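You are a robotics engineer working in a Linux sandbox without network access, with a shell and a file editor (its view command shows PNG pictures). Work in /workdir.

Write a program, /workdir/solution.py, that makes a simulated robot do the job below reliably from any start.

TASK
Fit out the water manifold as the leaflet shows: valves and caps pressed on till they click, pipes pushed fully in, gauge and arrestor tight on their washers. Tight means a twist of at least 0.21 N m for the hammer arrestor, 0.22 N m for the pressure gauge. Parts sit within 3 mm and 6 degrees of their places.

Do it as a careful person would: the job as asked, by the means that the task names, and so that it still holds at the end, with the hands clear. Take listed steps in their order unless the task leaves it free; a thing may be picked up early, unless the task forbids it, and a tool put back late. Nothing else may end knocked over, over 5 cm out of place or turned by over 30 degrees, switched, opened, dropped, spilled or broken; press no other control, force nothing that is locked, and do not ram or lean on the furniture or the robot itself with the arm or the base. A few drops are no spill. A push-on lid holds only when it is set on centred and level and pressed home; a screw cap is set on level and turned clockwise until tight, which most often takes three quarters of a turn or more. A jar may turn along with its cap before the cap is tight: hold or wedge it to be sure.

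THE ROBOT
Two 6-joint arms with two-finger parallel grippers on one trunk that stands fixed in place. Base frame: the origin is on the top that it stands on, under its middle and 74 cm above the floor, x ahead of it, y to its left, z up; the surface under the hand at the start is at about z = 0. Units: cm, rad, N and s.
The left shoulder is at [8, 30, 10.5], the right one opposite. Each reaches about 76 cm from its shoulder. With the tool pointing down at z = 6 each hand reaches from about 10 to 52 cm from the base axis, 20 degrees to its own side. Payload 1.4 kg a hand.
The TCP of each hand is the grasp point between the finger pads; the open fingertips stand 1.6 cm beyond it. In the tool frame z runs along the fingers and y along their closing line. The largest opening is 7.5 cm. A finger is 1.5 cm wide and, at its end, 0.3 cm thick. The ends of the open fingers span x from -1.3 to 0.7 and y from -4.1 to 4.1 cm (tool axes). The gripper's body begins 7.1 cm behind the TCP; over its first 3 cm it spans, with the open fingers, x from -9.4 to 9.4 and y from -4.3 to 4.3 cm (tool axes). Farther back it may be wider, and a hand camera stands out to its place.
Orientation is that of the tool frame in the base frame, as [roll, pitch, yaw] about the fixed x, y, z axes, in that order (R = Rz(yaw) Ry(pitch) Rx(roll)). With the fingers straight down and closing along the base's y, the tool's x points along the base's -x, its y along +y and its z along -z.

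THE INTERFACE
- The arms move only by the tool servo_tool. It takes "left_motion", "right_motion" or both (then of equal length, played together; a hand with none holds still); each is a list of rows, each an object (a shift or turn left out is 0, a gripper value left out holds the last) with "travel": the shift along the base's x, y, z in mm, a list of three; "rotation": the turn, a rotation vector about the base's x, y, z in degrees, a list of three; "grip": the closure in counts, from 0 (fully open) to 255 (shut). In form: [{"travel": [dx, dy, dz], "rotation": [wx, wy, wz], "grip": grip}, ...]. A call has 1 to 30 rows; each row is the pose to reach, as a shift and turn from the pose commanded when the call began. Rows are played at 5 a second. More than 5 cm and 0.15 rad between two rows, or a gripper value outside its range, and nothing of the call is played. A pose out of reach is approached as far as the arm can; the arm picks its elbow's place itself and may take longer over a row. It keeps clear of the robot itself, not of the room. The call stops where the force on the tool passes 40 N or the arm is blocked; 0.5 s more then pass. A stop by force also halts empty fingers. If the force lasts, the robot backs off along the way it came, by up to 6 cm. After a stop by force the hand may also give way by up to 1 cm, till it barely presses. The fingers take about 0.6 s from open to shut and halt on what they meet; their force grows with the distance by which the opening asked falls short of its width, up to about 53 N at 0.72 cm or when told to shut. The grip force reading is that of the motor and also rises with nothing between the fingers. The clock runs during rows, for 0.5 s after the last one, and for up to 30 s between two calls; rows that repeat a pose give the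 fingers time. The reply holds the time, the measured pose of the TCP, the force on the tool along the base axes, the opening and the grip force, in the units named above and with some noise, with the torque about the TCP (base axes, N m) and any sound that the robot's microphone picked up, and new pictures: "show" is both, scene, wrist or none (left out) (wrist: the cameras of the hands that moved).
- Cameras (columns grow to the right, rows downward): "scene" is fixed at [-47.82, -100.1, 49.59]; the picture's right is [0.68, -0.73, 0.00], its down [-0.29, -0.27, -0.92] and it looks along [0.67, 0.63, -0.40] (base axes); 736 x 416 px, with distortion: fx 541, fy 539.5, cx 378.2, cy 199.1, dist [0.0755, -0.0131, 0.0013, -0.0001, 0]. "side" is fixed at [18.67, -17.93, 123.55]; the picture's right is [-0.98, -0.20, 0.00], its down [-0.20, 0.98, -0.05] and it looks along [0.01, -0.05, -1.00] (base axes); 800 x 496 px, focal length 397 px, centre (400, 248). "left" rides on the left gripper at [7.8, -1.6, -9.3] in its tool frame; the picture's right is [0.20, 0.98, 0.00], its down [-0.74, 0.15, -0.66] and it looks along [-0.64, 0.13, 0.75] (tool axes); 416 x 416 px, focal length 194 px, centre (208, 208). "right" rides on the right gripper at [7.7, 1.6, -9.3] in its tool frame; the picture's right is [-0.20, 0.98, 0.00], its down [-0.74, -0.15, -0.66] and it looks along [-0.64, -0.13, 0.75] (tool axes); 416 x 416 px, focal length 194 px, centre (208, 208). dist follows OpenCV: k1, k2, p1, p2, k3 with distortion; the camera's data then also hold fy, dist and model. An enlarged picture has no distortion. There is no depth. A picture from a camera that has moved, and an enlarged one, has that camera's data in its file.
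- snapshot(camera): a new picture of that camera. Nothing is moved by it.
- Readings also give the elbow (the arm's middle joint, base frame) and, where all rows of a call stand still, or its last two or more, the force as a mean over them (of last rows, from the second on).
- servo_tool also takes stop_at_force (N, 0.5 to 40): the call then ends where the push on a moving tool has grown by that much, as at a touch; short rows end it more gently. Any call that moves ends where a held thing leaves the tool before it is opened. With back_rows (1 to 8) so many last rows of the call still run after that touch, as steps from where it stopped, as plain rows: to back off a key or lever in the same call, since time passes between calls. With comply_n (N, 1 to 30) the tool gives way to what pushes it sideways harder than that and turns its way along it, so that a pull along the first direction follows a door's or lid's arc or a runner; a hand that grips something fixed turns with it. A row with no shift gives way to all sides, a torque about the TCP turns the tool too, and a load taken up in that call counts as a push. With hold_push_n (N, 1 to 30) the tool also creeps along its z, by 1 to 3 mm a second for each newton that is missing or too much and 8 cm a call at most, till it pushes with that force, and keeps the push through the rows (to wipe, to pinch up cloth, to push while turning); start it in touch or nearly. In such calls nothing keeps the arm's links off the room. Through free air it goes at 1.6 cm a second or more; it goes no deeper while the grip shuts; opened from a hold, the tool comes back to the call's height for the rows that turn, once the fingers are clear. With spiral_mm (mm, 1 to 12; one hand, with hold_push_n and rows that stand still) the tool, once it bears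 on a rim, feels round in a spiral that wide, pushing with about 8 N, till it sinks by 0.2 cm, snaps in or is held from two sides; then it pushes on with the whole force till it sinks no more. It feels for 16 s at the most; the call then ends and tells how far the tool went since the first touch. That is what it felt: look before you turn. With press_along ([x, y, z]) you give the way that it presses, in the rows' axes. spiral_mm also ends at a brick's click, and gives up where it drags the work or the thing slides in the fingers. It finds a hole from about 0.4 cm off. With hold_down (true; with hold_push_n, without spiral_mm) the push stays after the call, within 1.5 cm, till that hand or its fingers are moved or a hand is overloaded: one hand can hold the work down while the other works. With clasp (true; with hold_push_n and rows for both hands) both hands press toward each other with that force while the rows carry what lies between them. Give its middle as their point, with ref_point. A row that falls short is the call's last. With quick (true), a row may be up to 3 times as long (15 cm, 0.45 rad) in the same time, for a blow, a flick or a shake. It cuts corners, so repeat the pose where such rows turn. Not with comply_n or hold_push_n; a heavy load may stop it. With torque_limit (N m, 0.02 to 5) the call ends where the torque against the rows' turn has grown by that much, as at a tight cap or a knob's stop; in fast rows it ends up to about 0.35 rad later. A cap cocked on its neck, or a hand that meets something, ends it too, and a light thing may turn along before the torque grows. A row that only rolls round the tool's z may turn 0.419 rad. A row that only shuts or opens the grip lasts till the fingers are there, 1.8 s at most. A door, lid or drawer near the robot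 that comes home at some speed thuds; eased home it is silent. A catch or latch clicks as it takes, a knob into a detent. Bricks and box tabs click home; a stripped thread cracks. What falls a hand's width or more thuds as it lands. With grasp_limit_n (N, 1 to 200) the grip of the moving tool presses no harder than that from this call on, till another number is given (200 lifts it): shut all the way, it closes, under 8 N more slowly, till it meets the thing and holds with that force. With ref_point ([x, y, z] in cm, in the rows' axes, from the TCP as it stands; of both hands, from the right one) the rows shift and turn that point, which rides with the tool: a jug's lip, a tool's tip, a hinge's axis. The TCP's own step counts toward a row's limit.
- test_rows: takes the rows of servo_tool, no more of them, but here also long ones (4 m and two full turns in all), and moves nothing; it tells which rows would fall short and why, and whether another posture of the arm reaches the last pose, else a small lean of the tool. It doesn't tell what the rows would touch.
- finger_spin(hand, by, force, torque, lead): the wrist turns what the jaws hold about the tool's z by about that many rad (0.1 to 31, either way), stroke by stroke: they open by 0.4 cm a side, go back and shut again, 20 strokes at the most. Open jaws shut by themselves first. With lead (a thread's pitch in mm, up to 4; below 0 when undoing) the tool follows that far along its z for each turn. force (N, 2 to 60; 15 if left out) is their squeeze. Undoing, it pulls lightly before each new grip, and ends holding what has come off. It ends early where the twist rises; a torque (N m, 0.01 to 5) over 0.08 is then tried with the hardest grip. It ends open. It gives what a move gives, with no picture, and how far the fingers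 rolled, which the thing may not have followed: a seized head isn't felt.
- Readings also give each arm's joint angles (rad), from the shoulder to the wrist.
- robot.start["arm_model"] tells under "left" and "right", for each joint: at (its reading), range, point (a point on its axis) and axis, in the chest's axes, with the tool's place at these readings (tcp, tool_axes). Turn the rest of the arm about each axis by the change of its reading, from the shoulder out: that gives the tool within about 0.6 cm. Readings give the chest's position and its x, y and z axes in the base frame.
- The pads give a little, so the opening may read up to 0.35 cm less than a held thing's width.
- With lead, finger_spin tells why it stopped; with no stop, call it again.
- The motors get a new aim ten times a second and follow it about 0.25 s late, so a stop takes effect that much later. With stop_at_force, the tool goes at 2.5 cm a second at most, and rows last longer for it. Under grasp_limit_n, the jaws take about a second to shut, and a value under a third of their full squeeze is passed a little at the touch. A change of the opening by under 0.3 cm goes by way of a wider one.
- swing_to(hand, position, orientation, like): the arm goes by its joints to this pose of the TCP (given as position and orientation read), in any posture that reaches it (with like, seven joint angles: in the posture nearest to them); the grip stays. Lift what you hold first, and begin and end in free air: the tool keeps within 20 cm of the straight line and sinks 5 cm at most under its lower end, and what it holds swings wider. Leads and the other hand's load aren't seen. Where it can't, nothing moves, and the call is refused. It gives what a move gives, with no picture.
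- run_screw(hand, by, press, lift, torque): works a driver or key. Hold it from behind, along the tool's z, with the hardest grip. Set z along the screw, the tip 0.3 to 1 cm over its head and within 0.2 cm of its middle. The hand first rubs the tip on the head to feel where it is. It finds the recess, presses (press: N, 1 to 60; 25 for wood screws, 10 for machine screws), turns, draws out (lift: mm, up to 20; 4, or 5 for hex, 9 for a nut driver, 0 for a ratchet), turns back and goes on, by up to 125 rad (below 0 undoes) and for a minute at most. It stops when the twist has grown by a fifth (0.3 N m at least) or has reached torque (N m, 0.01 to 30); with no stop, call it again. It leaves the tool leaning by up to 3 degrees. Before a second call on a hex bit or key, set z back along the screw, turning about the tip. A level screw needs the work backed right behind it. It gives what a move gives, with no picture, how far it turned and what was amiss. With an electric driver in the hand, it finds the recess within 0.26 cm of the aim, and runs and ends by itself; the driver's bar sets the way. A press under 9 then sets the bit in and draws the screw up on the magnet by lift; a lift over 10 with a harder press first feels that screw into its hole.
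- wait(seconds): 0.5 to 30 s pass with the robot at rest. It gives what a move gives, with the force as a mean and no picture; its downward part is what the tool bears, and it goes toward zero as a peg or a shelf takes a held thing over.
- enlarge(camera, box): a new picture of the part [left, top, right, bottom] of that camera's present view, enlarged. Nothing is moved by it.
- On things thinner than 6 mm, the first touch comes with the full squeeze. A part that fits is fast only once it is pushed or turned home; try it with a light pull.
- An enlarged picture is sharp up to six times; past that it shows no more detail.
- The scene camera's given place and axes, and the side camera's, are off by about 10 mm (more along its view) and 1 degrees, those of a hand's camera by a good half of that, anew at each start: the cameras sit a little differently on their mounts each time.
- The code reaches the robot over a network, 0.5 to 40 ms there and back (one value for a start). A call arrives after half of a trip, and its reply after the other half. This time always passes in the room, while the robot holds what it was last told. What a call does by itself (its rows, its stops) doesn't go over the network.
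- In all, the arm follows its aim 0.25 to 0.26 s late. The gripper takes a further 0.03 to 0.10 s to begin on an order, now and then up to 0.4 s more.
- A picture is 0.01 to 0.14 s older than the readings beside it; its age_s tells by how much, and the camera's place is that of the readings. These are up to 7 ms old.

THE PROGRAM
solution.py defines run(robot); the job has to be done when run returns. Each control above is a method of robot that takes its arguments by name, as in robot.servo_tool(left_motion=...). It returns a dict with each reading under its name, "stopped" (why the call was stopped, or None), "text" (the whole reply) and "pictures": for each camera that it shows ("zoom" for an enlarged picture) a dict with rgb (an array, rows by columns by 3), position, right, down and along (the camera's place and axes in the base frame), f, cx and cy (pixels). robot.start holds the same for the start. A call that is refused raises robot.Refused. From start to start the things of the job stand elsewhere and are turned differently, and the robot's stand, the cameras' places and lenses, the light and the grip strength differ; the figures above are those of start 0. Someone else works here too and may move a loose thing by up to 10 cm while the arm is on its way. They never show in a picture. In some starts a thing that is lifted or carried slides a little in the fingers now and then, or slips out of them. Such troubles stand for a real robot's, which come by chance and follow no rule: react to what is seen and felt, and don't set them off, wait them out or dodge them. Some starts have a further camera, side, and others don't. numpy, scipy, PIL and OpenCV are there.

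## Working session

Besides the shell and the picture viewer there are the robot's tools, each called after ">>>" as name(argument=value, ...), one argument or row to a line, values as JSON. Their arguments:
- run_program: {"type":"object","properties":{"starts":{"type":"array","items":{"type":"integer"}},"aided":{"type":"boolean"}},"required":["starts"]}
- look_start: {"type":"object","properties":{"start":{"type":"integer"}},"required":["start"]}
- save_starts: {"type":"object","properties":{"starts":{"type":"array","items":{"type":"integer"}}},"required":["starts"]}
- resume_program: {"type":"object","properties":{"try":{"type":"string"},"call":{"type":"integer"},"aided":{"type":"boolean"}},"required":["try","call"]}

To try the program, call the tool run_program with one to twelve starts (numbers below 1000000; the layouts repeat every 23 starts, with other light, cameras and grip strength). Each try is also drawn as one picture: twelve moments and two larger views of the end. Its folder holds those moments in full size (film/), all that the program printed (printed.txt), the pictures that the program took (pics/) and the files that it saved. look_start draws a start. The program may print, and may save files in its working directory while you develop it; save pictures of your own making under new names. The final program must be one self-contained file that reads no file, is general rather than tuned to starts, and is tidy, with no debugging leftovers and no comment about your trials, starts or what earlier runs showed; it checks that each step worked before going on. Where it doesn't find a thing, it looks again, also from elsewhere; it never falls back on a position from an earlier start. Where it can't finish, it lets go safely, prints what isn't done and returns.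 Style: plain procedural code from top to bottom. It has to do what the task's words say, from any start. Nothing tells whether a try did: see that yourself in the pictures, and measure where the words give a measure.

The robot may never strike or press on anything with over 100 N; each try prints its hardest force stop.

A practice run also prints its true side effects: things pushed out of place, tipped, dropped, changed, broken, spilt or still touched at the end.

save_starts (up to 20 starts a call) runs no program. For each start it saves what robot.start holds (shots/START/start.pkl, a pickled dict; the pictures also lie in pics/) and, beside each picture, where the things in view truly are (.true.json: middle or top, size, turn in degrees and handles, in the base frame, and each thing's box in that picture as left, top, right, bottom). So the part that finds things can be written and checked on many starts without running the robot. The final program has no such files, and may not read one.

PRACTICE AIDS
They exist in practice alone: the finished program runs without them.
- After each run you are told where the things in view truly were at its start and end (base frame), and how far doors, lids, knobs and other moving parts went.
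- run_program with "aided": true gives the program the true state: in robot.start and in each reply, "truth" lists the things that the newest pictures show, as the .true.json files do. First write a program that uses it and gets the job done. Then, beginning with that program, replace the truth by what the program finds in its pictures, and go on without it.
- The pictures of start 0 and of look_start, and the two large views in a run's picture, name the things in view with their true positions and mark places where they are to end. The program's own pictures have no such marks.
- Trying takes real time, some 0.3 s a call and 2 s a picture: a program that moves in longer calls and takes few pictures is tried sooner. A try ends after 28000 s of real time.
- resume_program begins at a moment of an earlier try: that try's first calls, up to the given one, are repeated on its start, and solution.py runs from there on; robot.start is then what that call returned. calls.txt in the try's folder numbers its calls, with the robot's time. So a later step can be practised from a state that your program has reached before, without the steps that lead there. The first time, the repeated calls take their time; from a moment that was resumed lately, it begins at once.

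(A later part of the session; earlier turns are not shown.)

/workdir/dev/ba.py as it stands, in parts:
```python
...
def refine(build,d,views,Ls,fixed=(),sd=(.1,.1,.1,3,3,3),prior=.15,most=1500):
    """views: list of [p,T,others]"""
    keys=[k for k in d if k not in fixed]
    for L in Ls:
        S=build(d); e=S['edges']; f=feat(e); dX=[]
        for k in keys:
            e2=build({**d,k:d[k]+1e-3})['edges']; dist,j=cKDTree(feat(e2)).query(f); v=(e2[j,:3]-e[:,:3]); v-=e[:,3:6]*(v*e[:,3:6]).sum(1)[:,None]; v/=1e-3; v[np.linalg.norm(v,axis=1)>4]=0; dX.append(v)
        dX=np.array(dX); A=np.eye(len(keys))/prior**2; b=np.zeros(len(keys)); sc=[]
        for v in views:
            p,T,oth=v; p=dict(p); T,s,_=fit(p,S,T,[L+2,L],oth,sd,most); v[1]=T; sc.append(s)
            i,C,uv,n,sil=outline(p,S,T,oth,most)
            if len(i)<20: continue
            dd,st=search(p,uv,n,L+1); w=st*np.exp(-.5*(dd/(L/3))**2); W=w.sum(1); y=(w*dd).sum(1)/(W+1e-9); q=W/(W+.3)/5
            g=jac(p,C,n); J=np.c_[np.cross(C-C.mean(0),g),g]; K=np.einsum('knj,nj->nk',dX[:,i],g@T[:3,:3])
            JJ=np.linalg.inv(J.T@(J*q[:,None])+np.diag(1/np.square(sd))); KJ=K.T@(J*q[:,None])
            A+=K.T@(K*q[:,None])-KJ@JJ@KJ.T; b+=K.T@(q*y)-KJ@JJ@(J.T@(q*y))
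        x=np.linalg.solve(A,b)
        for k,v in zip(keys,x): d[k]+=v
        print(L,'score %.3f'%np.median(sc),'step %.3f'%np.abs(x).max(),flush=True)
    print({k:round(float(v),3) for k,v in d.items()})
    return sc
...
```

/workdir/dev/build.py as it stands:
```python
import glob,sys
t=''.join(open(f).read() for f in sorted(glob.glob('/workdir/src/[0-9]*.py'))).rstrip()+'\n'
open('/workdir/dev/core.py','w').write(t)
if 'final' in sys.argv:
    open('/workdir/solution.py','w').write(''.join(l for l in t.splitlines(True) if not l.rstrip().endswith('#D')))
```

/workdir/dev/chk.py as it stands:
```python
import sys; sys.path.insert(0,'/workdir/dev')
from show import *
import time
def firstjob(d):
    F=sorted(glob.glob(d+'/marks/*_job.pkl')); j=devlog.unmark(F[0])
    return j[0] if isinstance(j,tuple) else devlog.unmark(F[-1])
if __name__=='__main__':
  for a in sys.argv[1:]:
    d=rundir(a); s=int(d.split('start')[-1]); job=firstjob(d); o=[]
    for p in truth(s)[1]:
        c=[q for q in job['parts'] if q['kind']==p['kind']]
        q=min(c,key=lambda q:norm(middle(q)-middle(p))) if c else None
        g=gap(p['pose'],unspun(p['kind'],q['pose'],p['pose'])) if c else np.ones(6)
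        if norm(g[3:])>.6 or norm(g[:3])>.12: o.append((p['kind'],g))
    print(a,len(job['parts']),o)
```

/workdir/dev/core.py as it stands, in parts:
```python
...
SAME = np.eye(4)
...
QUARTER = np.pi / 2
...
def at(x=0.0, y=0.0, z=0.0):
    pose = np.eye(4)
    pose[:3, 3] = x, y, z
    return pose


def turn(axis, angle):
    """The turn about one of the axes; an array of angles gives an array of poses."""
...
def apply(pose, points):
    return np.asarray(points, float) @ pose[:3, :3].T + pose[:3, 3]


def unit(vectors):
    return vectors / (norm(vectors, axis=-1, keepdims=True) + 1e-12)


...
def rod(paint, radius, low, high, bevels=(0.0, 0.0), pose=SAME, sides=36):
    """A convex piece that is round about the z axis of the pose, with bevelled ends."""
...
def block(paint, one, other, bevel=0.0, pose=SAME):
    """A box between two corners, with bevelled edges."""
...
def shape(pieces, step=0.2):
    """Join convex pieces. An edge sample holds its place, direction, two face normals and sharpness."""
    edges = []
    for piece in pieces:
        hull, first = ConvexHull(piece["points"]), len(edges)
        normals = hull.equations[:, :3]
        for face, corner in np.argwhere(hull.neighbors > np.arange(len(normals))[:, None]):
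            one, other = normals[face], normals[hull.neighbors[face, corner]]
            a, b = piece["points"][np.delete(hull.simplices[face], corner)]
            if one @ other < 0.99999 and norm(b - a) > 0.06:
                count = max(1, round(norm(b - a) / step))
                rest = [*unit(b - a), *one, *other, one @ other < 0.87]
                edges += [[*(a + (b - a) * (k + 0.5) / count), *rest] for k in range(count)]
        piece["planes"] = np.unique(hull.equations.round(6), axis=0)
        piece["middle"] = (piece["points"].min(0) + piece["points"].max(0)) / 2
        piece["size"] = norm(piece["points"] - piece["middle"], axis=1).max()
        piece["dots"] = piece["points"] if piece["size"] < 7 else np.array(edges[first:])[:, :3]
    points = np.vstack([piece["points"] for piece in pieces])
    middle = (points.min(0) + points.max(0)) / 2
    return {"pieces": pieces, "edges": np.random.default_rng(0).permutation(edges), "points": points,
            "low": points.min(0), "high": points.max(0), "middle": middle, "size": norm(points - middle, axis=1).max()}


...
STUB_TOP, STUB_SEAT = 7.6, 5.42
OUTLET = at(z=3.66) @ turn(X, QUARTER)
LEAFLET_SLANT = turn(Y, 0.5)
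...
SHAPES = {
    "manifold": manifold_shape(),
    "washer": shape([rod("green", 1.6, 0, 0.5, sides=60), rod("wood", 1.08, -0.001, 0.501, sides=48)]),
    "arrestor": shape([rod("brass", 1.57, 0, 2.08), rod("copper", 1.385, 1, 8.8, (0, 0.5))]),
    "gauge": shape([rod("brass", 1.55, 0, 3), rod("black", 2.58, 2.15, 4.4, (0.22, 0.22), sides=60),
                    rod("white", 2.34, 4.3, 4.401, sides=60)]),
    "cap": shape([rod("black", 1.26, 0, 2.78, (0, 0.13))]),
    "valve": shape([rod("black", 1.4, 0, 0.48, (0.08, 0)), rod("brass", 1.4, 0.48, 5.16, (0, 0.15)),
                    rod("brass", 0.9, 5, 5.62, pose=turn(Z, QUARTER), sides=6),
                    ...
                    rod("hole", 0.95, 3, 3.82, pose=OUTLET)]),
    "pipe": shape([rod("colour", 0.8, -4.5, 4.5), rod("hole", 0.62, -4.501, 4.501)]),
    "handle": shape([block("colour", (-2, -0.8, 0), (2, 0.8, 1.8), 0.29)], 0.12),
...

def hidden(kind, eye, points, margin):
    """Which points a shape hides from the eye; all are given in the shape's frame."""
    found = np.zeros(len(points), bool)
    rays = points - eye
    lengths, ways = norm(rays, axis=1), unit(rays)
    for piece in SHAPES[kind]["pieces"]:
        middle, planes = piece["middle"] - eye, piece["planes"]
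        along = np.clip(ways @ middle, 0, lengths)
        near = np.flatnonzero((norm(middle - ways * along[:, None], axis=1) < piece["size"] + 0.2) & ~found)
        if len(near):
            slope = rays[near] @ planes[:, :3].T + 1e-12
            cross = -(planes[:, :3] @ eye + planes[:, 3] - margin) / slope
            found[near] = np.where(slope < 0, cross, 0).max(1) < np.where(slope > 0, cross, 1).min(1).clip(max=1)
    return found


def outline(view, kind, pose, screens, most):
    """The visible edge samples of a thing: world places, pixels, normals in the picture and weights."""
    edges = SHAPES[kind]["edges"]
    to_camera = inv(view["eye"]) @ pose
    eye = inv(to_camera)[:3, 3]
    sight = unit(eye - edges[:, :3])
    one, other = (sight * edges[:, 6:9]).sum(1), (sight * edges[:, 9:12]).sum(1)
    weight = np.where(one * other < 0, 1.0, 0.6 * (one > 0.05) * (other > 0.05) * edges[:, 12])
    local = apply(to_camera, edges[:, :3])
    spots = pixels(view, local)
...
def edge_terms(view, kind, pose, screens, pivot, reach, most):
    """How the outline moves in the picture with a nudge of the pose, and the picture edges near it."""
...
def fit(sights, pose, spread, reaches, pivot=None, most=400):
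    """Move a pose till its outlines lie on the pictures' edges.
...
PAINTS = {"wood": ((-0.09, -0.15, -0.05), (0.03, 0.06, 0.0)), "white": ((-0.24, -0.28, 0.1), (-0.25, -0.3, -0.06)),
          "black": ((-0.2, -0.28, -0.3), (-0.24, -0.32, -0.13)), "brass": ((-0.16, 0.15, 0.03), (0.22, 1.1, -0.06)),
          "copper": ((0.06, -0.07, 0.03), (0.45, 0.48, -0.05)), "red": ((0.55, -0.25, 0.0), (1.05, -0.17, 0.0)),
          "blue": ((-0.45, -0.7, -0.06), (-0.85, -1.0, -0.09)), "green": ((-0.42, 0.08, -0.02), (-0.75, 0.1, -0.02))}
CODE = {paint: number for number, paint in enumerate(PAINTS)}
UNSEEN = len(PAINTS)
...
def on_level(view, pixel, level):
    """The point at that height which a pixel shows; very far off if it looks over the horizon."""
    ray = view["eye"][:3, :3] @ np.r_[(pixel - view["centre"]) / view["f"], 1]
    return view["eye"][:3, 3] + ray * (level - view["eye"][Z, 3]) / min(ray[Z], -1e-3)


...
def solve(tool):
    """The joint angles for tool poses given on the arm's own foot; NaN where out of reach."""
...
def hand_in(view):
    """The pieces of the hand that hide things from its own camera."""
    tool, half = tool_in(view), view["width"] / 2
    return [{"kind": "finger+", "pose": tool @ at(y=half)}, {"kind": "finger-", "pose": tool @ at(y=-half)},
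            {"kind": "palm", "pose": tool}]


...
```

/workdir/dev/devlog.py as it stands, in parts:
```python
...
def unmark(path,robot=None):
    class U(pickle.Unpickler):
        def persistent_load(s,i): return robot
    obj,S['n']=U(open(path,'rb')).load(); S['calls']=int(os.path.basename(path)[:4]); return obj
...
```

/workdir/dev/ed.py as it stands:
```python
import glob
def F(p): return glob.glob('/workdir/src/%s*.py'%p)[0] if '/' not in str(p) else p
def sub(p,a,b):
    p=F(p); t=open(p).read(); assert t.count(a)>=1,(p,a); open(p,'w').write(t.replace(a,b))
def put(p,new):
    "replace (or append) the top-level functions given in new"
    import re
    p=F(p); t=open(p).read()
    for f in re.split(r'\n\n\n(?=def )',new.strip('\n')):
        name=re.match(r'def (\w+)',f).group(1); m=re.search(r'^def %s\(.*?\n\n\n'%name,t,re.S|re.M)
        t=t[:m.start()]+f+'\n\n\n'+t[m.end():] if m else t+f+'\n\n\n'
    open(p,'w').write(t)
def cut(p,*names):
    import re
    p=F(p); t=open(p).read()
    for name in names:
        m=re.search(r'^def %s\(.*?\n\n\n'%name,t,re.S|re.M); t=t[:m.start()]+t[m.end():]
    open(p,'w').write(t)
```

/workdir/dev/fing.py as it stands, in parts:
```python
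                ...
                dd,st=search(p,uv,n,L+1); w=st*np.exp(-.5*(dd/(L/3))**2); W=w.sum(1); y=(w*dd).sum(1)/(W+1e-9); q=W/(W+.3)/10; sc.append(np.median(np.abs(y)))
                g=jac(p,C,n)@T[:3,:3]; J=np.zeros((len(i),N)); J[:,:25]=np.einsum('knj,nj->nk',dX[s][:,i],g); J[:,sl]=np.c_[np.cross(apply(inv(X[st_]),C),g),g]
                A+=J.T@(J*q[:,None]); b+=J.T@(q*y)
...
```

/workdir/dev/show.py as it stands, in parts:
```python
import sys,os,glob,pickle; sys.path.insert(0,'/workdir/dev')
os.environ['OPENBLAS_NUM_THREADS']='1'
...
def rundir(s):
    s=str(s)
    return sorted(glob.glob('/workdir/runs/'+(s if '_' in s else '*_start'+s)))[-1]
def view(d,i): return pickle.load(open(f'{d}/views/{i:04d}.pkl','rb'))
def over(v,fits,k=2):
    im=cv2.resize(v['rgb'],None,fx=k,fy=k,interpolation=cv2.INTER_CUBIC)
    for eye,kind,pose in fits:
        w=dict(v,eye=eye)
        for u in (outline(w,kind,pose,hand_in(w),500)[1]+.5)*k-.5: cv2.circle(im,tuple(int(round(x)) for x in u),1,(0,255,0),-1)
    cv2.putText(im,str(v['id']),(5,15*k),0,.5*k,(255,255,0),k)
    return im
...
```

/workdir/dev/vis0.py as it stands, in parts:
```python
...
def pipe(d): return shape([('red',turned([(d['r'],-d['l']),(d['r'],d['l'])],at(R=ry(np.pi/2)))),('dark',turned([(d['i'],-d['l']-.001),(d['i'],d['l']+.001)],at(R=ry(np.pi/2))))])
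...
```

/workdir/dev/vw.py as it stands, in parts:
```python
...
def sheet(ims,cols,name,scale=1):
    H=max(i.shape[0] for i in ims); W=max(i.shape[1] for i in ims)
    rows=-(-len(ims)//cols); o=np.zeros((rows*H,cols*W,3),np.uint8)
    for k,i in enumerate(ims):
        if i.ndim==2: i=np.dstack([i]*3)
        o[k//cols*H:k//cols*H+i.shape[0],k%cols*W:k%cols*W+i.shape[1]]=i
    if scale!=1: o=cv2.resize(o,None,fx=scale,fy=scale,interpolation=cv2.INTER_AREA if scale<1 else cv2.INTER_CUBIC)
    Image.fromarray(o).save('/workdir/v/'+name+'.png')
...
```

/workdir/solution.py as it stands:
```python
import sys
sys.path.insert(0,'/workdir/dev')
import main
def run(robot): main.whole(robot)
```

View /workdir/v/b.png

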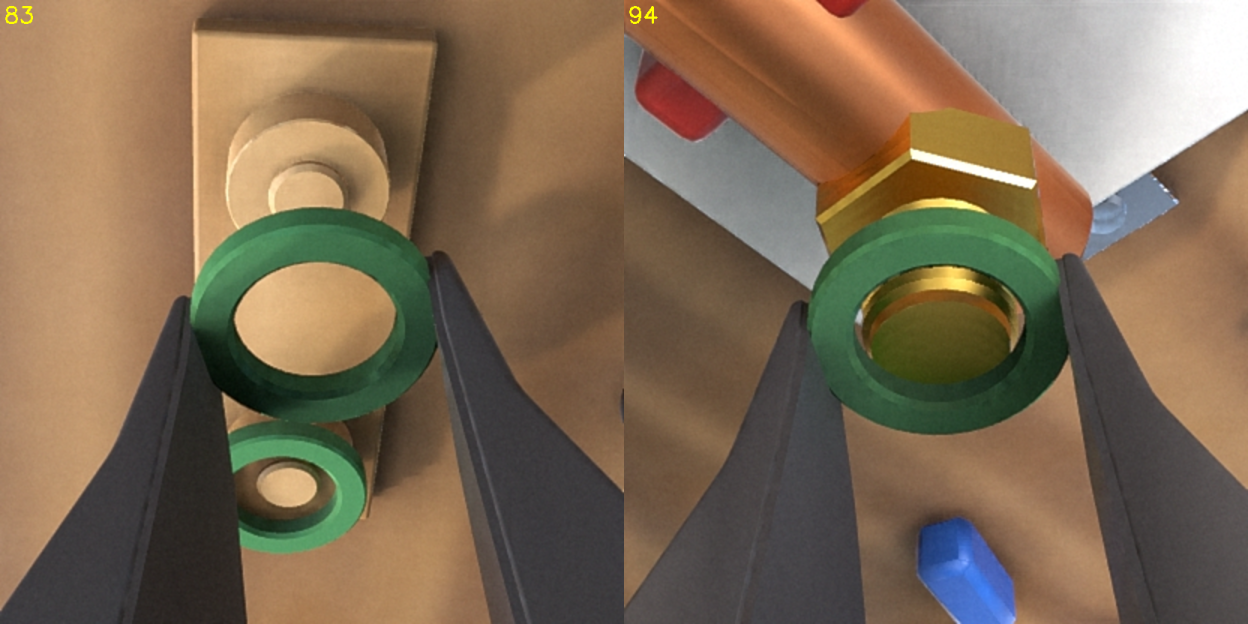

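View /workdir/v/a.png

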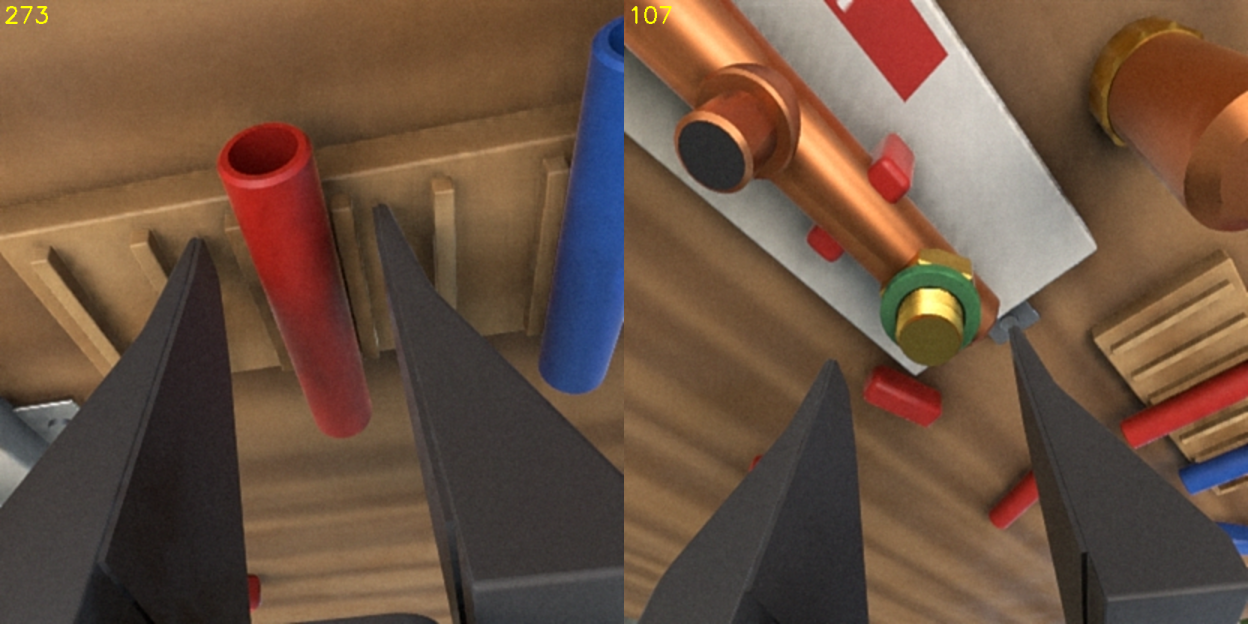

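```bash
cd /workdir && python - <<'E'
import json,glob
f=sorted(glob.glob('shots/2/pics/*side*.true.json'))[0]
d=json.load(open(f)); print([k for k in d])
d=[v for v in d.values() if isinstance(v,list)][0]
seen=set()
for t in d:
    n=t.get('name')
    if n not in seen: seen.add(n); print(t)
E
cat > /tmp/e.py <<'E'
import sys; sys.path.insert(0,'/workdir/dev')
from ed import *
sub(20,'''        normals = hull.equations[:, :3]
''','''        normals = hull.equations[:, :3] * ([-1, -1, 1] if piece["paint"] == "air" else 1)
''')
sub(20,'rod("wood", 1.08','rod("air", 1.08')
put(30,'''def hidden(kind, eye, points, margin):
    """Which points a shape hides from the eye; all are given in the shape's frame."""
    found = np.zeros(len(points), bool)
    rays = points - eye
    lengths, ways = norm(rays, axis=1), unit(rays)
    bores = [piece for piece in SHAPES[kind]["pieces"] if piece["paint"] == "air"]
    for piece in SHAPES[kind]["pieces"]:
        middle = piece["middle"] - eye
        along = np.clip(ways @ middle, 0, lengths)
        near = np.flatnonzero((norm(middle - ways * along[:, None], axis=1) < piece["size"] + 0.2) & ~found)
        if len(near) and piece["paint"] != "air":
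            enters, leaves = passage(piece, eye, rays[near], margin)
            found[near] = enters < leaves
            for opens, closes in (passage(bore, eye, rays[near], abs(margin)) for bore in bores):
                found[near] &= (opens > enters) | (closes < leaves)
    return found


def passage(piece, eye, rays, margin):
    """At which shares of their lengths rays from the eye enter and leave a convex piece."""
    planes = piece["planes"]
    slope = rays @ planes[:, :3].T + 1e-12
    cross = -(planes[:, :3] @ eye + planes[:, 3] - margin) / slope
    return np.where(slope < 0, cross, 0).max(1), np.where(slope > 0, cross, 1).min(1).clip(max=1)
''')
t=open(F(30)).read(); i=t.index('def passage'); f=t[i:]; t=t[:i].replace('def hidden',f+'def hidden'); open(F(30),'w').write(t)
sub(35,'CODE = {paint: number for number, paint in enumerate(PAINTS)}','CODE = dict(zip(PAINTS, itertools.count()), air=0)')
E
python /tmp/e.py; python dev/build.py
cat > dev/dims.py <<'E'
import sys; sys.path.insert(0,'/workdir/dev')
from show import *
import core
from scipy.spatial import cKDTree
def feat(e): return np.c_[e[:,:3],3*(e[:,6:9]+e[:,9:12]),3*np.abs(e[:,3:6])]
def gather(kind,runs,maxd=22):
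    V=[]
    for d in glob.glob('/workdir/runs/'+runs):
        for f in sorted(glob.glob(d+'/marks/*_fit????.pkl')):
            eye,k,pose=devlog.unmark(f)
            if k==kind and norm(eye[:3,3]-pose[:3,3])<maxd: V.append([dict(view(d,int(f[-8:-4])),eye=eye,dir=d),pose])
    return V
def refine(kind,build,d,V,Ls,fixed=(),sd=(.1,.1,.1,3,3,3),prior=.1):
    keys=[k for k in d if k not in fixed]
    for L in Ls:
        S=SHAPES[kind]=build(d); e=S['edges']; f=feat(e); dX=[]; tree=cKDTree(e[:,:3])
        for k in keys:
            e2=build({**d,k:d[k]+1e-3})['edges']; dist,j=cKDTree(feat(e2)).query(f); v=(e2[j,:3]-e[:,:3]); v-=e[:,3:6]*(v*e[:,3:6]).sum(1)[:,None]; v/=1e-3; v[norm(v,axis=1)>4]=0; dX.append(v)
        dX=np.array(dX); A=np.eye(len(keys))/prior**2; b=np.zeros(len(keys)); sc=[]
        for v in V:
            p,T=v; p=dict(p); T,s,_=fit([(p,kind,SAME,hand_in(p))],T,sd,[L+2,L],most=800); v[1]=T; sc.append(s)
            P=outline(p,kind,T,hand_in(p),800)[0]
            if len(P)<20: continue
            i=tree.query(apply(inv(T),P))[1]
            J,dd,st,ww=edge_terms(p,kind,T,hand_in(p),P.mean(0),L+1,800)
            w=st*np.exp(-.5*(dd/(L/3))**2); W=w.sum(1); y=(w*dd).sum(1)/(W+1e-9); q=ww*W/(W+.3)/5
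            K=np.einsum('knj,nj->nk',dX[:,i],J[:,3:]@T[:3,:3])
            JJ=inv(J.T@(J*q[:,None])+np.diag(1/np.square(sd))); KJ=K.T@(J*q[:,None])
            A+=K.T@(K*q[:,None])-KJ@JJ@KJ.T; b+=K.T@(q*y)-KJ@JJ@(J.T@(q*y))
        x=np.linalg.solve(A,b)*1.5
        for k,v in zip(keys,x): d[k]=max(d[k]+v,.005)
        print(L,'score %.3f'%np.median(sc),{k:round(float(v),3) for k,v in d.items()},flush=True)
    return sc
def look(kind,V,n=8):
    sheet([over(v,[(v['eye'],kind,T)]) for v,T in V[::max(1,len(V)//n)][:n]],4,'a',.5)
E
cat > /tmp/t.py <<'E'
import sys; sys.path.insert(0,'/workdir/dev')
from dims import *
V=[v for v in gather('washer','017*') if v[1][2,3]<3]
print(len(V))
B=lambda d: shape([rod("green",d['r'],0,d['h'],(d['b'],d['b']),sides=60),rod("air",d['i'],-.001,d['h']+.001,sides=48)])
refine('washer',B,dict(r=1.6,h=.5,b=.08,i=1.06),V,[16,12,8,5,4,3,3,3],['r'])
print(np.array([T[2,3] for v,T in V])); look('washer',V)
E
python /tmp/t.py
```

```text
['time_s', 'things']
{'name': 'red tee handle', 'centre': [36.5, -3.6, 0.9], 'size': [4.0, 1.6, 1.8], 'yaw': -74.0, 'tilt': 0, 'foot_top_z': [0.0, 1.8], 'box': [491, 206, 499, 223]}
{'name': 'red pipe', 'centre': [35.6, 7.2, 0.8], 'size': [1.6, 1.6, 9.0], 'yaw': -68.0, 'tilt': 90, 'foot_top_z': [-0.2, 1.7], 'box': [486, 172, 522, 180]}
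{'name': 'blue tee handle', 'centre': [28.4, 21.7, 0.9], 'size': [4.0, 1.6, 1.8], 'yaw': -54.0, 'tilt': 0, 'foot_top_z': [0.0, 1.8], 'box': [489, 110, 499, 126]}
{'name': 'blue pipe', 'centre': [23.8, 11.5, 1.8], 'size': [1.6, 1.6, 9.0], 'yaw': -90.0, 'tilt': 90, 'foot_top_z': [0.8, 2.7], 'box': [449, 138, 483, 154]}
{'name': 'fiber washer', 'centre': [21.0, -63.4, 1.8], 'size': [3.2, 3.2, 0.5], 'yaw': -90.0, 'tilt': 0, 'foot_top_z': [1.5, 2.0], 'box': [351, 414, 365, 428]}
{'name': 'stop valve', 'centre': [36.9, -38.0, 3.4], 'size': [2.8, 5.2, 6.8], 'yaw': 170.0, 'tilt': 0, 'foot_top_z': [0.0, 6.8], 'box': [446, 330, 465, 353]}
{'name': 'blanking cap', 'centre': [14.7, -42.2, 1.4], 'size': [2.6, 2.6, 2.8], 'yaw': 120.0, 'tilt': 0, 'foot_top_z': [0.0, 2.8], 'box': [358, 323, 369, 334]}
66
16 score 0.703 {'r': 1.6, 'h': 0.348, 'b': 0.015, 'i': 1.056}
12 score 0.733 {'r': 1.6, 'h': 0.379, 'b': 0.005, 'i': 1.068}
8 score 0.694 {'r': 1.6, 'h': 0.402, 'b': 0.005, 'i': 1.072}
5 score 0.599 {'r': 1.6, 'h': 0.378, 'b': 0.005, 'i': 1.064}
4 score 0.588 {'r': 1.6, 'h': 0.366, 'b': 0.005, 'i': 1.058}
3 score 0.601 {'r': 1.6, 'h': 0.361, 'b': 0.005, 'i': 1.055}
3 score 0.607 {'r': 1.6, 'h': 0.36, 'b': 0.005, 'i': 1.054}
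3 score 0.607 {'r': 1.6, 'h': 0.36, 'b': 0.005, 'i': 1.055}
[1.5  1.59 0.98 0.99 0.99 0.98 0.92 1.54 1.55 1.58 1.58 0.98 0.97 1.36 0.89 1.45 1.58 1.58 1.47 1.57 1.54 1.2  1.2  1.27 1.23 1.49 1.41 1.43 1.54 1.61 1.65 1.01 1.12 1.51 1.11 1.58 1.19 1.21 0.05
 0.06 0.03 0.03 0.03 0.01 0.06 0.05 0.04 0.05 0.09 0.09 0.07 0.05 1.41 1.41 1.41 1.07 0.09 0.08 0.07 0.06 0.04 0.05 1.42 1.38 1.44 1.44]
```

View /workdir/v/a.png

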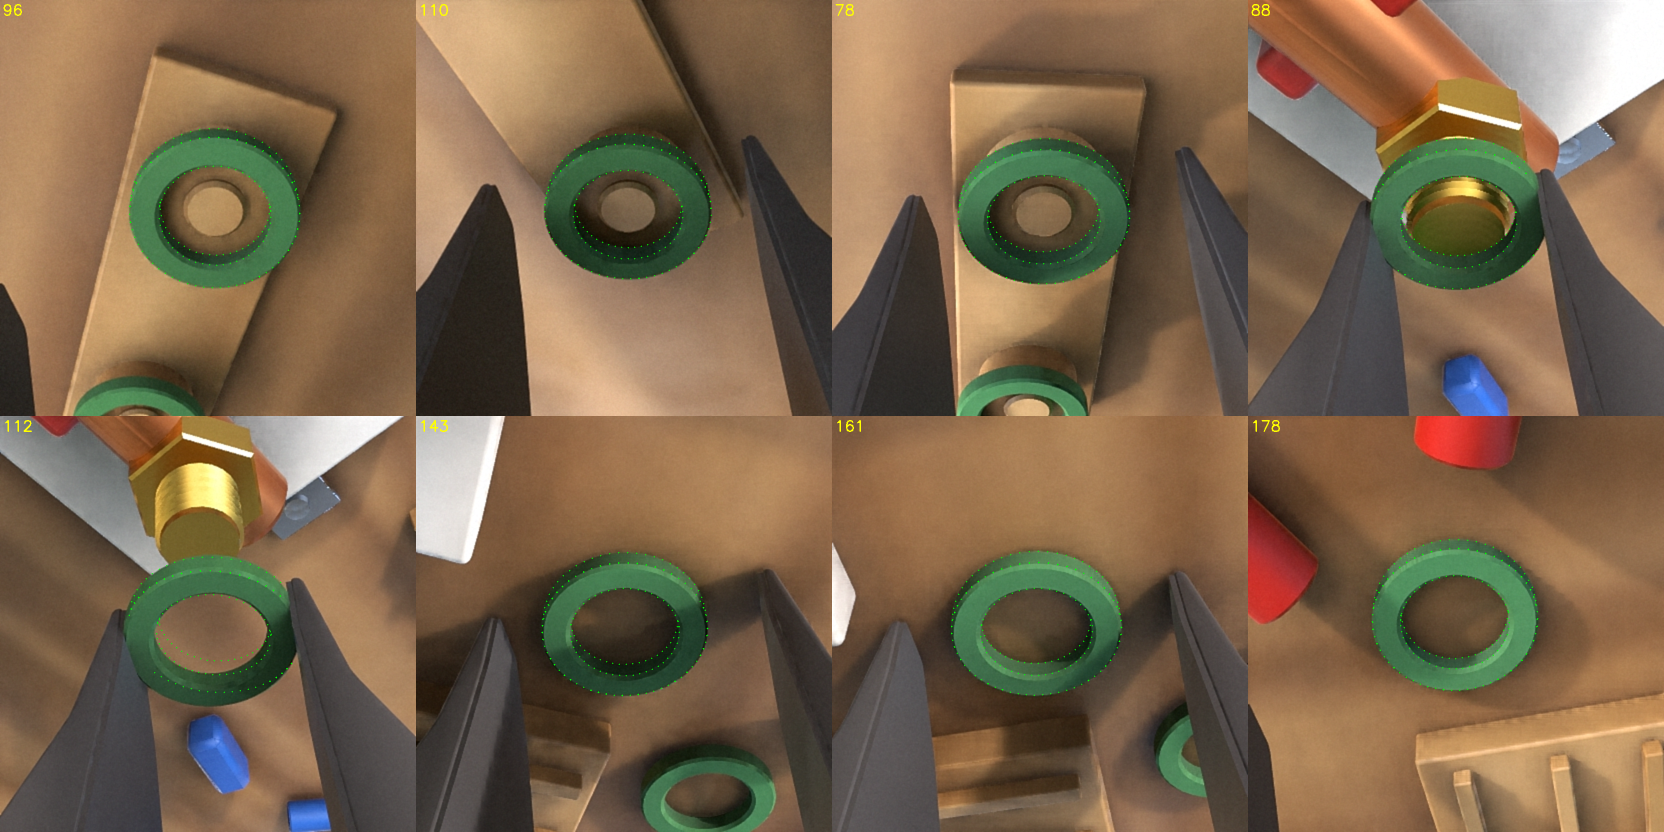

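```bash
cd /workdir && cat > /tmp/t.py <<'E'
import sys; sys.path.insert(0,'/workdir/dev')
from dims import *
V=gather('pipe','01[67]*'); V=V[:40]+V[40::4]
print(len(V))
B=lambda d: shape([rod("colour",d['r'],-d['h'],d['h'],(d['b'],d['b'])),rod("hole",d['i'],-d['h']-.001,d['h']+.001)])
refine('pipe',B,dict(r=.79,h=4.5,b=.08,i=.58),V,[8,5,4,3,3],['h'])
print(np.array([T[2,3] for v,T in V])); look('pipe',V)
V=gather('valve','017*')[::2]
B=lambda d: shape([rod("black", d['r0'], 0, d['z0'], (d['b0'], 0)), rod("brass", d['r'], d['z0'], d['z1'], (0, d['b1'])),
                    rod("brass", d['rh'], 5, d['zh'], pose=turn(Z, QUARTER), sides=6),
                    block("steel", (-d['s'], -d['s'], 5), (d['s'], d['s'], d['zs'])),
                    rod("brass", d['ro'], d['o0'], d['o1'], pose=at(z=d['zo']) @ turn(X, QUARTER)), rod("black", d['rr'], d['o1'], d['o2'], (0, d['b2']), at(z=d['zo']) @ turn(X, QUARTER)),
                    rod("hole", d['ri'], 3, d['o2']+.01, pose=at(z=d['zo']) @ turn(X, QUARTER))])
refine('valve',B,dict(r0=1.4,z0=.48,b0=.08,r=1.4,z1=5.16,b1=.15,rh=.9,zh=5.62,s=.33,zs=6.78,ro=1.21,o0=1.23,o1=3.32,zo=3.66,rr=1.25,o2=3.81,b2=.1,ri=.95),V,[5,4,3,3],['r'])
print(np.array([T[2,3] for v,T in V]))
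E
python /tmp/t.py
```

```text
51
8 score 0.674 {'r': 0.798, 'h': 4.5, 'b': 0.1, 'i': 0.647}
5 score 0.560 {'r': 0.788, 'h': 4.5, 'b': 0.119, 'i': 0.628}
4 score 0.540 {'r': 0.779, 'h': 4.5, 'b': 0.135, 'i': 0.613}
3 score 0.578 {'r': 0.774, 'h': 4.5, 'b': 0.145, 'i': 0.607}
3 score 0.596 {'r': 0.771, 'h': 4.5, 'b': 0.151, 'i': 0.604}
[1.04 0.94 0.91 1.1  1.37 1.07 1.12 1.37 1.21 1.32 0.72 9.49 1.97 1.89 1.89 1.86 1.89 1.9  1.9  1.97 1.98 1.95 1.93 1.8  1.74 1.73 1.74 1.71 1.71 1.84 1.91 2.01 1.95 1.95 1.92 1.94 1.94 1.86 1.93
 1.94 1.97 1.84 1.83 1.83 2.01 1.89 1.88 1.76 1.91 2.16 1.88]
5 score 0.543 {'r0': 1.421, 'z0': 0.416, 'b0': 0.074, 'r': 1.4, 'z1': 5.198, 'b1': 0.158, 'rh': 0.895, 'zh': 5.618, 's': 0.326, 'zs': 6.771, 'ro': 1.197, 'o0': 1.251, 'o1': 3.318, 'zo': 3.702, 'rr': 1.209, 'o2': 3.819, 'b2': 0.068, 'ri': 1.006}
4 score 0.542 {'r0': 1.425, 'z0': 0.419, 'b0': 0.07, 'r': 1.4, 'z1': 5.196, 'b1': 0.158, 'rh': 0.896, 'zh': 5.626, 's': 0.329, 'zs': 6.773, 'ro': 1.201, 'o0': 1.243, 'o1': 3.31, 'zo': 3.696, 'rr': 1.214, 'o2': 3.813, 'b2': 0.081, 'ri': 1.003}
3 score 0.550 {'r0': 1.427, 'z0': 0.442, 'b0': 0.08, 'r': 1.4, 'z1': 5.189, 'b1': 0.161, 'rh': 0.902, 'zh': 5.629, 's': 0.33, 'zs': 6.759, 'ro': 1.202, 'o0': 1.242, 'o1': 3.311, 'zo': 3.682, 'rr': 1.215, 'o2': 3.815, 'b2': 0.081, 'ri': 0.988}
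3 score 0.553 {'r0': 1.427, 'z0': 0.447, 'b0': 0.082, 'r': 1.4, 'z1': 5.184, 'b1': 0.16, 'rh': 0.903, 'zh': 5.634, 's': 0.33, 'zs': 6.754, 'ro': 1.202, 'o0': 1.242, 'o1': 3.312, 'zo': 3.68, 'rr': 1.215, 'o2': 3.815, 'b2': 0.08, 'ri': 0.983}
[-0.01  3.77  3.78  5.27 -0.04  3.77  3.74 -0.02  3.71  3.73  5.17  0.04  3.72  3.74  5.29 -0.   -0.01  4.84  4.81  5.25  0.02  3.61  3.63  0.06  0.07  3.95 -0.04  3.77  3.8   5.25]
```

View /workdir/v/a.png

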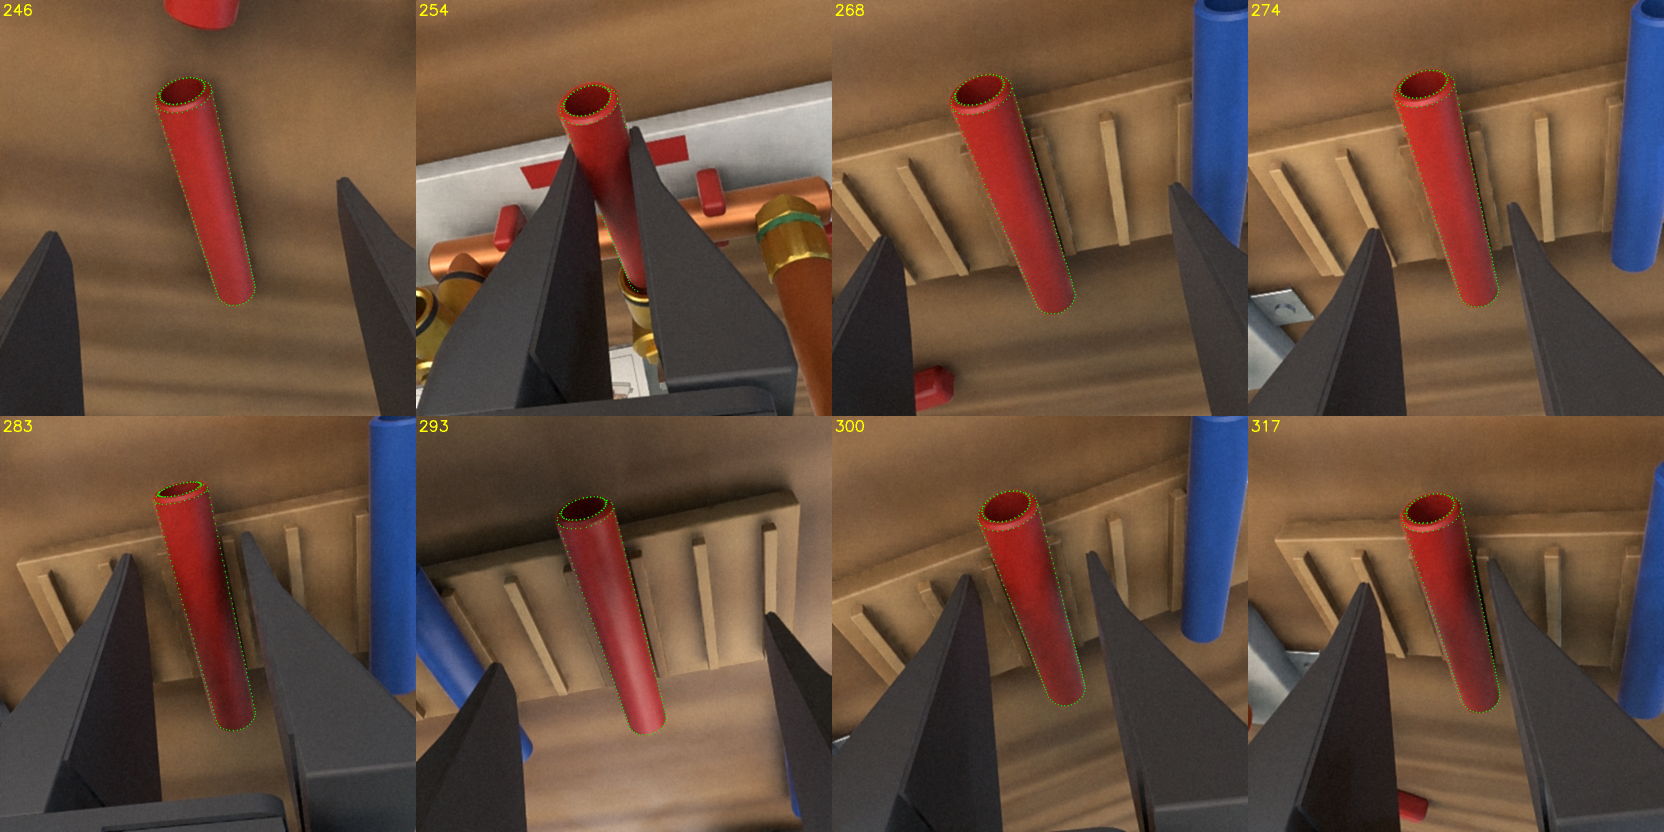

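```bash
cd /workdir && cat > /tmp/e.py <<'E'
import sys; sys.path.insert(0,'/workdir/dev')
from ed import *
sub(20,'rod("green", 1.6, 0, 0.5, sides=60), rod("air", 1.08, -0.001, 0.501, sides=48)','rod("green", 1.6, 0.07, 0.43, sides=60), rod("air", 1.055, 0.069, 0.431, sides=48)')
sub(20,'rod("colour", 0.8, -4.5, 4.5), rod("hole", 0.62, -4.501, 4.501)','rod("colour", 0.78, -4.53, 4.53, (0.14, 0.14)), rod("hole", 0.61, -4.531, 4.531)')
t=open(F(20)).read(); i=t.index('    "valve": shape'); j=t.index('    "pipe": shape')
t=t[:i]+'''    "valve": shape([rod("black", 1.42, 0, 0.45, (0.08, 0)), rod("brass", 1.4, 0.45, 5.18, (0, 0.16)),
                    rod("brass", 0.9, 5, 5.63, pose=turn(Z, QUARTER), sides=6),
                    block("steel", (-0.33, -0.33, 5), (0.33, 0.33, 6.77)),
                    rod("brass", 1.2, 1.24, 3.31, pose=OUTLET), rod("black", 1.22, 3.31, 3.81, (0, 0.08), OUTLET),
                    rod("hole", 0.98, 3, 3.82, pose=OUTLET)]),
'''+t[j:]
open(F(20),'w').write(t.replace('at(z=3.66) @ turn(X','at(z=3.68) @ turn(X'))
E
python /tmp/e.py; python dev/build.py
cat > /tmp/t.py <<'E'
import sys; sys.path.insert(0,'/workdir/dev')
from dims import *
d=rundir(2)
v=view(d,293)
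for n,p in dict(corner=(796-416,492-416),corner2=(799-416,636-416),rib0=(770-416,528-416),rib1=(771-416,630-416),rib2=(696-416,542-416),rib3=(710-416,654-416)).items(): print(n,on_level(v,np.array(p),1.0),on_level(v,np.array(p),1.3))
V=[[view(d,i),at(-6,36.5)] for i in (268,273,274,283,286,293,300,305,310,317,322)]
B=lambda d: shape([block('white',(-d['w'],-d['L'],0),(d['w'],d['L'],1),.1)]+[block('white',(-d['l'],y-d['t'],.9),(d['l'],y+d['t'],d['h'])) for y in np.arange(-6,7,2.)])
refine('rack',B,dict(w=3,L=7,l=2.5,t=.14,h=1.3),V,[16,12,8,5,4,3,3],sd=(.01,.01,.05,1,1,.05))
print(V[0][1][:3,3]); look('rack',V,4)
E
python /tmp/t.py
```

```text
corner [-2.15 29.72  1.  ] [-2.  29.8  1.3]
corner2 [-7.57 29.35  1.  ] [-7.3  29.45  1.3 ]
rib0 [-3.09 30.44  1.  ] [-2.91 30.51  1.3 ]
rib1 [-7.05 30.38  1.  ] [-6.79 30.45  1.3 ]
rib2 [-3.06 32.66  1.  ] [-2.89 32.68  1.3 ]
rib3 [-7.69 32.65  1.  ] [-7.42 32.67  1.3 ]
16 score 0.467 {'w': 3.084, 'L': 7.069, 'l': 2.653, 't': 0.115, 'h': 1.37}
12 score 0.416 {'w': 3.059, 'L': 7.132, 'l': 2.608, 't': 0.124, 'h': 1.375}
8 score 0.379 {'w': 3.05, 'L': 7.128, 'l': 2.615, 't': 0.143, 'h': 1.409}
5 score 0.322 {'w': 3.036, 'L': 7.053, 'l': 2.623, 't': 0.169, 'h': 1.437}
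4 score 0.317 {'w': 3.025, 'L': 7.021, 'l': 2.603, 't': 0.182, 'h': 1.418}
3 score 0.322 {'w': 3.023, 'L': 7.006, 'l': 2.605, 't': 0.188, 'h': 1.404}
3 score 0.343 {'w': 3.023, 'L': 7.0, 'l': 2.613, 't': 0.191, 'h': 1.395}
[-5.6  36.54  0.11]
```

View /workdir/v/a.png

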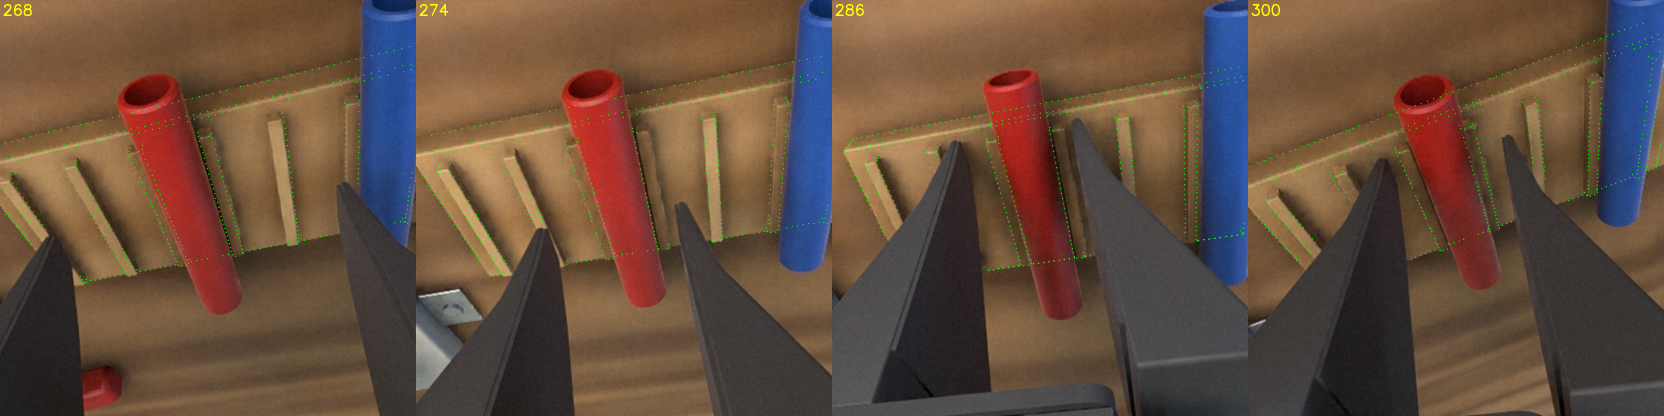

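```bash
cd /workdir
grep -E "found|gone" runs/017_start1/log.txt | grep -E "valve|gone" | cut -c1-100; grep -E "arrestor|gone" runs/017_start2/log.txt | head -12| cut -c1-160; python dev/chk.py 1 2
```

```text
  98  116.7  found  valve [ 14.6  -13.9   -0.08] 54
 105  120.2  found  valve [ -1.15 -38.31  -0.04] 60
 106  120.2  found  valve [ 12.27 -45.57  -0.28] 61
 118  130.2  found  valve [-9.25 -9.84 -0.14] 70
 688  957.9  found  valve [ 12.19 -45.67  -0.24] 301
  78  108.0     guess 36 copper arrestor 0.2 0.949 0.042 93.781 [-10.28  21.43   1.58] [0.97 0.24 0.  ] [0. 0.]
  78  108.0     guess 36 copper arrestor 0.148 0.976 0.05 90.688 [-1.32 23.82  1.62] [-0.96 -0.27 -0.  ] [0. 0.]
  78  108.0     guess 36 copper arrestor 0.492 0.923 0.073 94.044 [-8.41 21.88  0.05] [0. 0. 1.] [ 1. -0.]
  78  108.0     guess 36 copper arrestor 0.104 0.228 0.109 35.594 [-12.58  18.97   1.53] [0.84 0.54 0.  ] [0. 0.]
  78  108.0     guess 36 copper arrestor 0.025 0.724 0.062 77.669 [ 0.63 22.44  1.56] [-1.   -0.01 -0.  ] [0. 0.]
  78  108.0     guess 36 copper arrestor 0.072 0.931 0.045 78.0 [-2.71 23.94  1.57] [-0.92 -0.4   0.  ] [-0. -0.]
  90  112.2     guess 47 copper arrestor 0.638 0.939 0.483 445.181 [-8.42 21.91  0.22] [0.01 0.   1.  ] [ 1. -0.]
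  90  112.2     guess 47 copper arrestor 0.271 0.951 0.283 397.681 [-9.47 17.01  1.58] [0.25 0.97 0.  ] [0. 0.]
  90  112.2     guess 47 copper arrestor 0.191 0.74 0.283 337.444 [-10.53  17.7    1.6 ] [0.46 0.89 0.  ] [0. 0.]
  90  112.2     guess 47 copper arrestor 0.147 0.416 0.291 218.438 [-13.31  22.13   1.57] [0.92 0.39 0.  ] [0. 0.]
  90  112.2     guess 47 copper arrestor 0.137 0.439 0.27 238.875 [-13.78  24.12   1.61] [1.   0.05 0.  ] [0. 0.]
  90  112.2     guess 47 copper arrestor 0.122 0.568 0.28 270.25 [-12.28  19.6    1.62] [0.75 0.66 0.  ] [0. 0.]
1 18 [('washer', array([ 0.01, -0.01,  0.  , -0.02, -0.39, -0.63]))]
2 19 [('pipe', array([ 0.  , -0.02, -0.03,  0.6 ,  0.41, -0.99])), ('pipe', array([ 0.  , -0.02, -0.02,  0.42,  0.35, -0.62])), ('washer', array([ 0.  , -0.  , -0.  ,  0.01, -0.33, -0.52])), ('washer', array([ 0.01, -0.  ,  0.  ,  0.02, -0.4 , -0.5 ]))]
```

```bash
cd /workdir && grep -E "found|gone" runs/017_start2/log.txt | sed -E 's/ +/ /g' | tr '\n' ';'; python dev/show.py 2 47 36
```

```text
 79 108.0 found red pipe [-4.9 35.91 0.81] 37; 80 108.0 found red pipe [ 5.53 37.01 0.71] 38; 82 108.0 found blue pipe [-16.69 28.6 0.83] 40; 83 108.0 found blue pipe [-5.78 41.85 1.18] 41; 84 108.0 found blue handle [ 4.43 47.5 -0.1 ] 42; 85 108.0 found blue handle [-1.58 51.6 0. ] 43; 94 112.2 found red handle [ 6.67 26.47 -0.27] 51; 95 112.2 found red handle [18.04 26.43 -0.36] 52; 98 116.3 found valve [ 6.68 -9.17 -0.09] 54; 99 116.3 found valve [ 8.06 -25.17 -0.08] 55; 102 119.6 found gauge [ 0.62 -28.31 -0.1 ] 57; 105 119.6 found washer [ -8.99 -33.73 1.03] 60; 106 119.6 found washer [ -8.98 -40. 1.05] 61; 112 123.4 found valve [-19.7 -33.46 -0.04] 66; 123 126.6 found cap [-15.32 -12.26 -0.01] 76; 124 126.6 found cap [-12.62 -21.74 0.01] 77; 125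 126.6 found cap [-32.4 -70.32 1.26] 78; 128 130.9 found valve [ -7.52 -13.27 -0.07] 80; 140 137.5 found arrestor [-9.73 20.38 1.56] 90; 235 242.8 found arrestor [-8.43 22.11 -0.02] 144;
```

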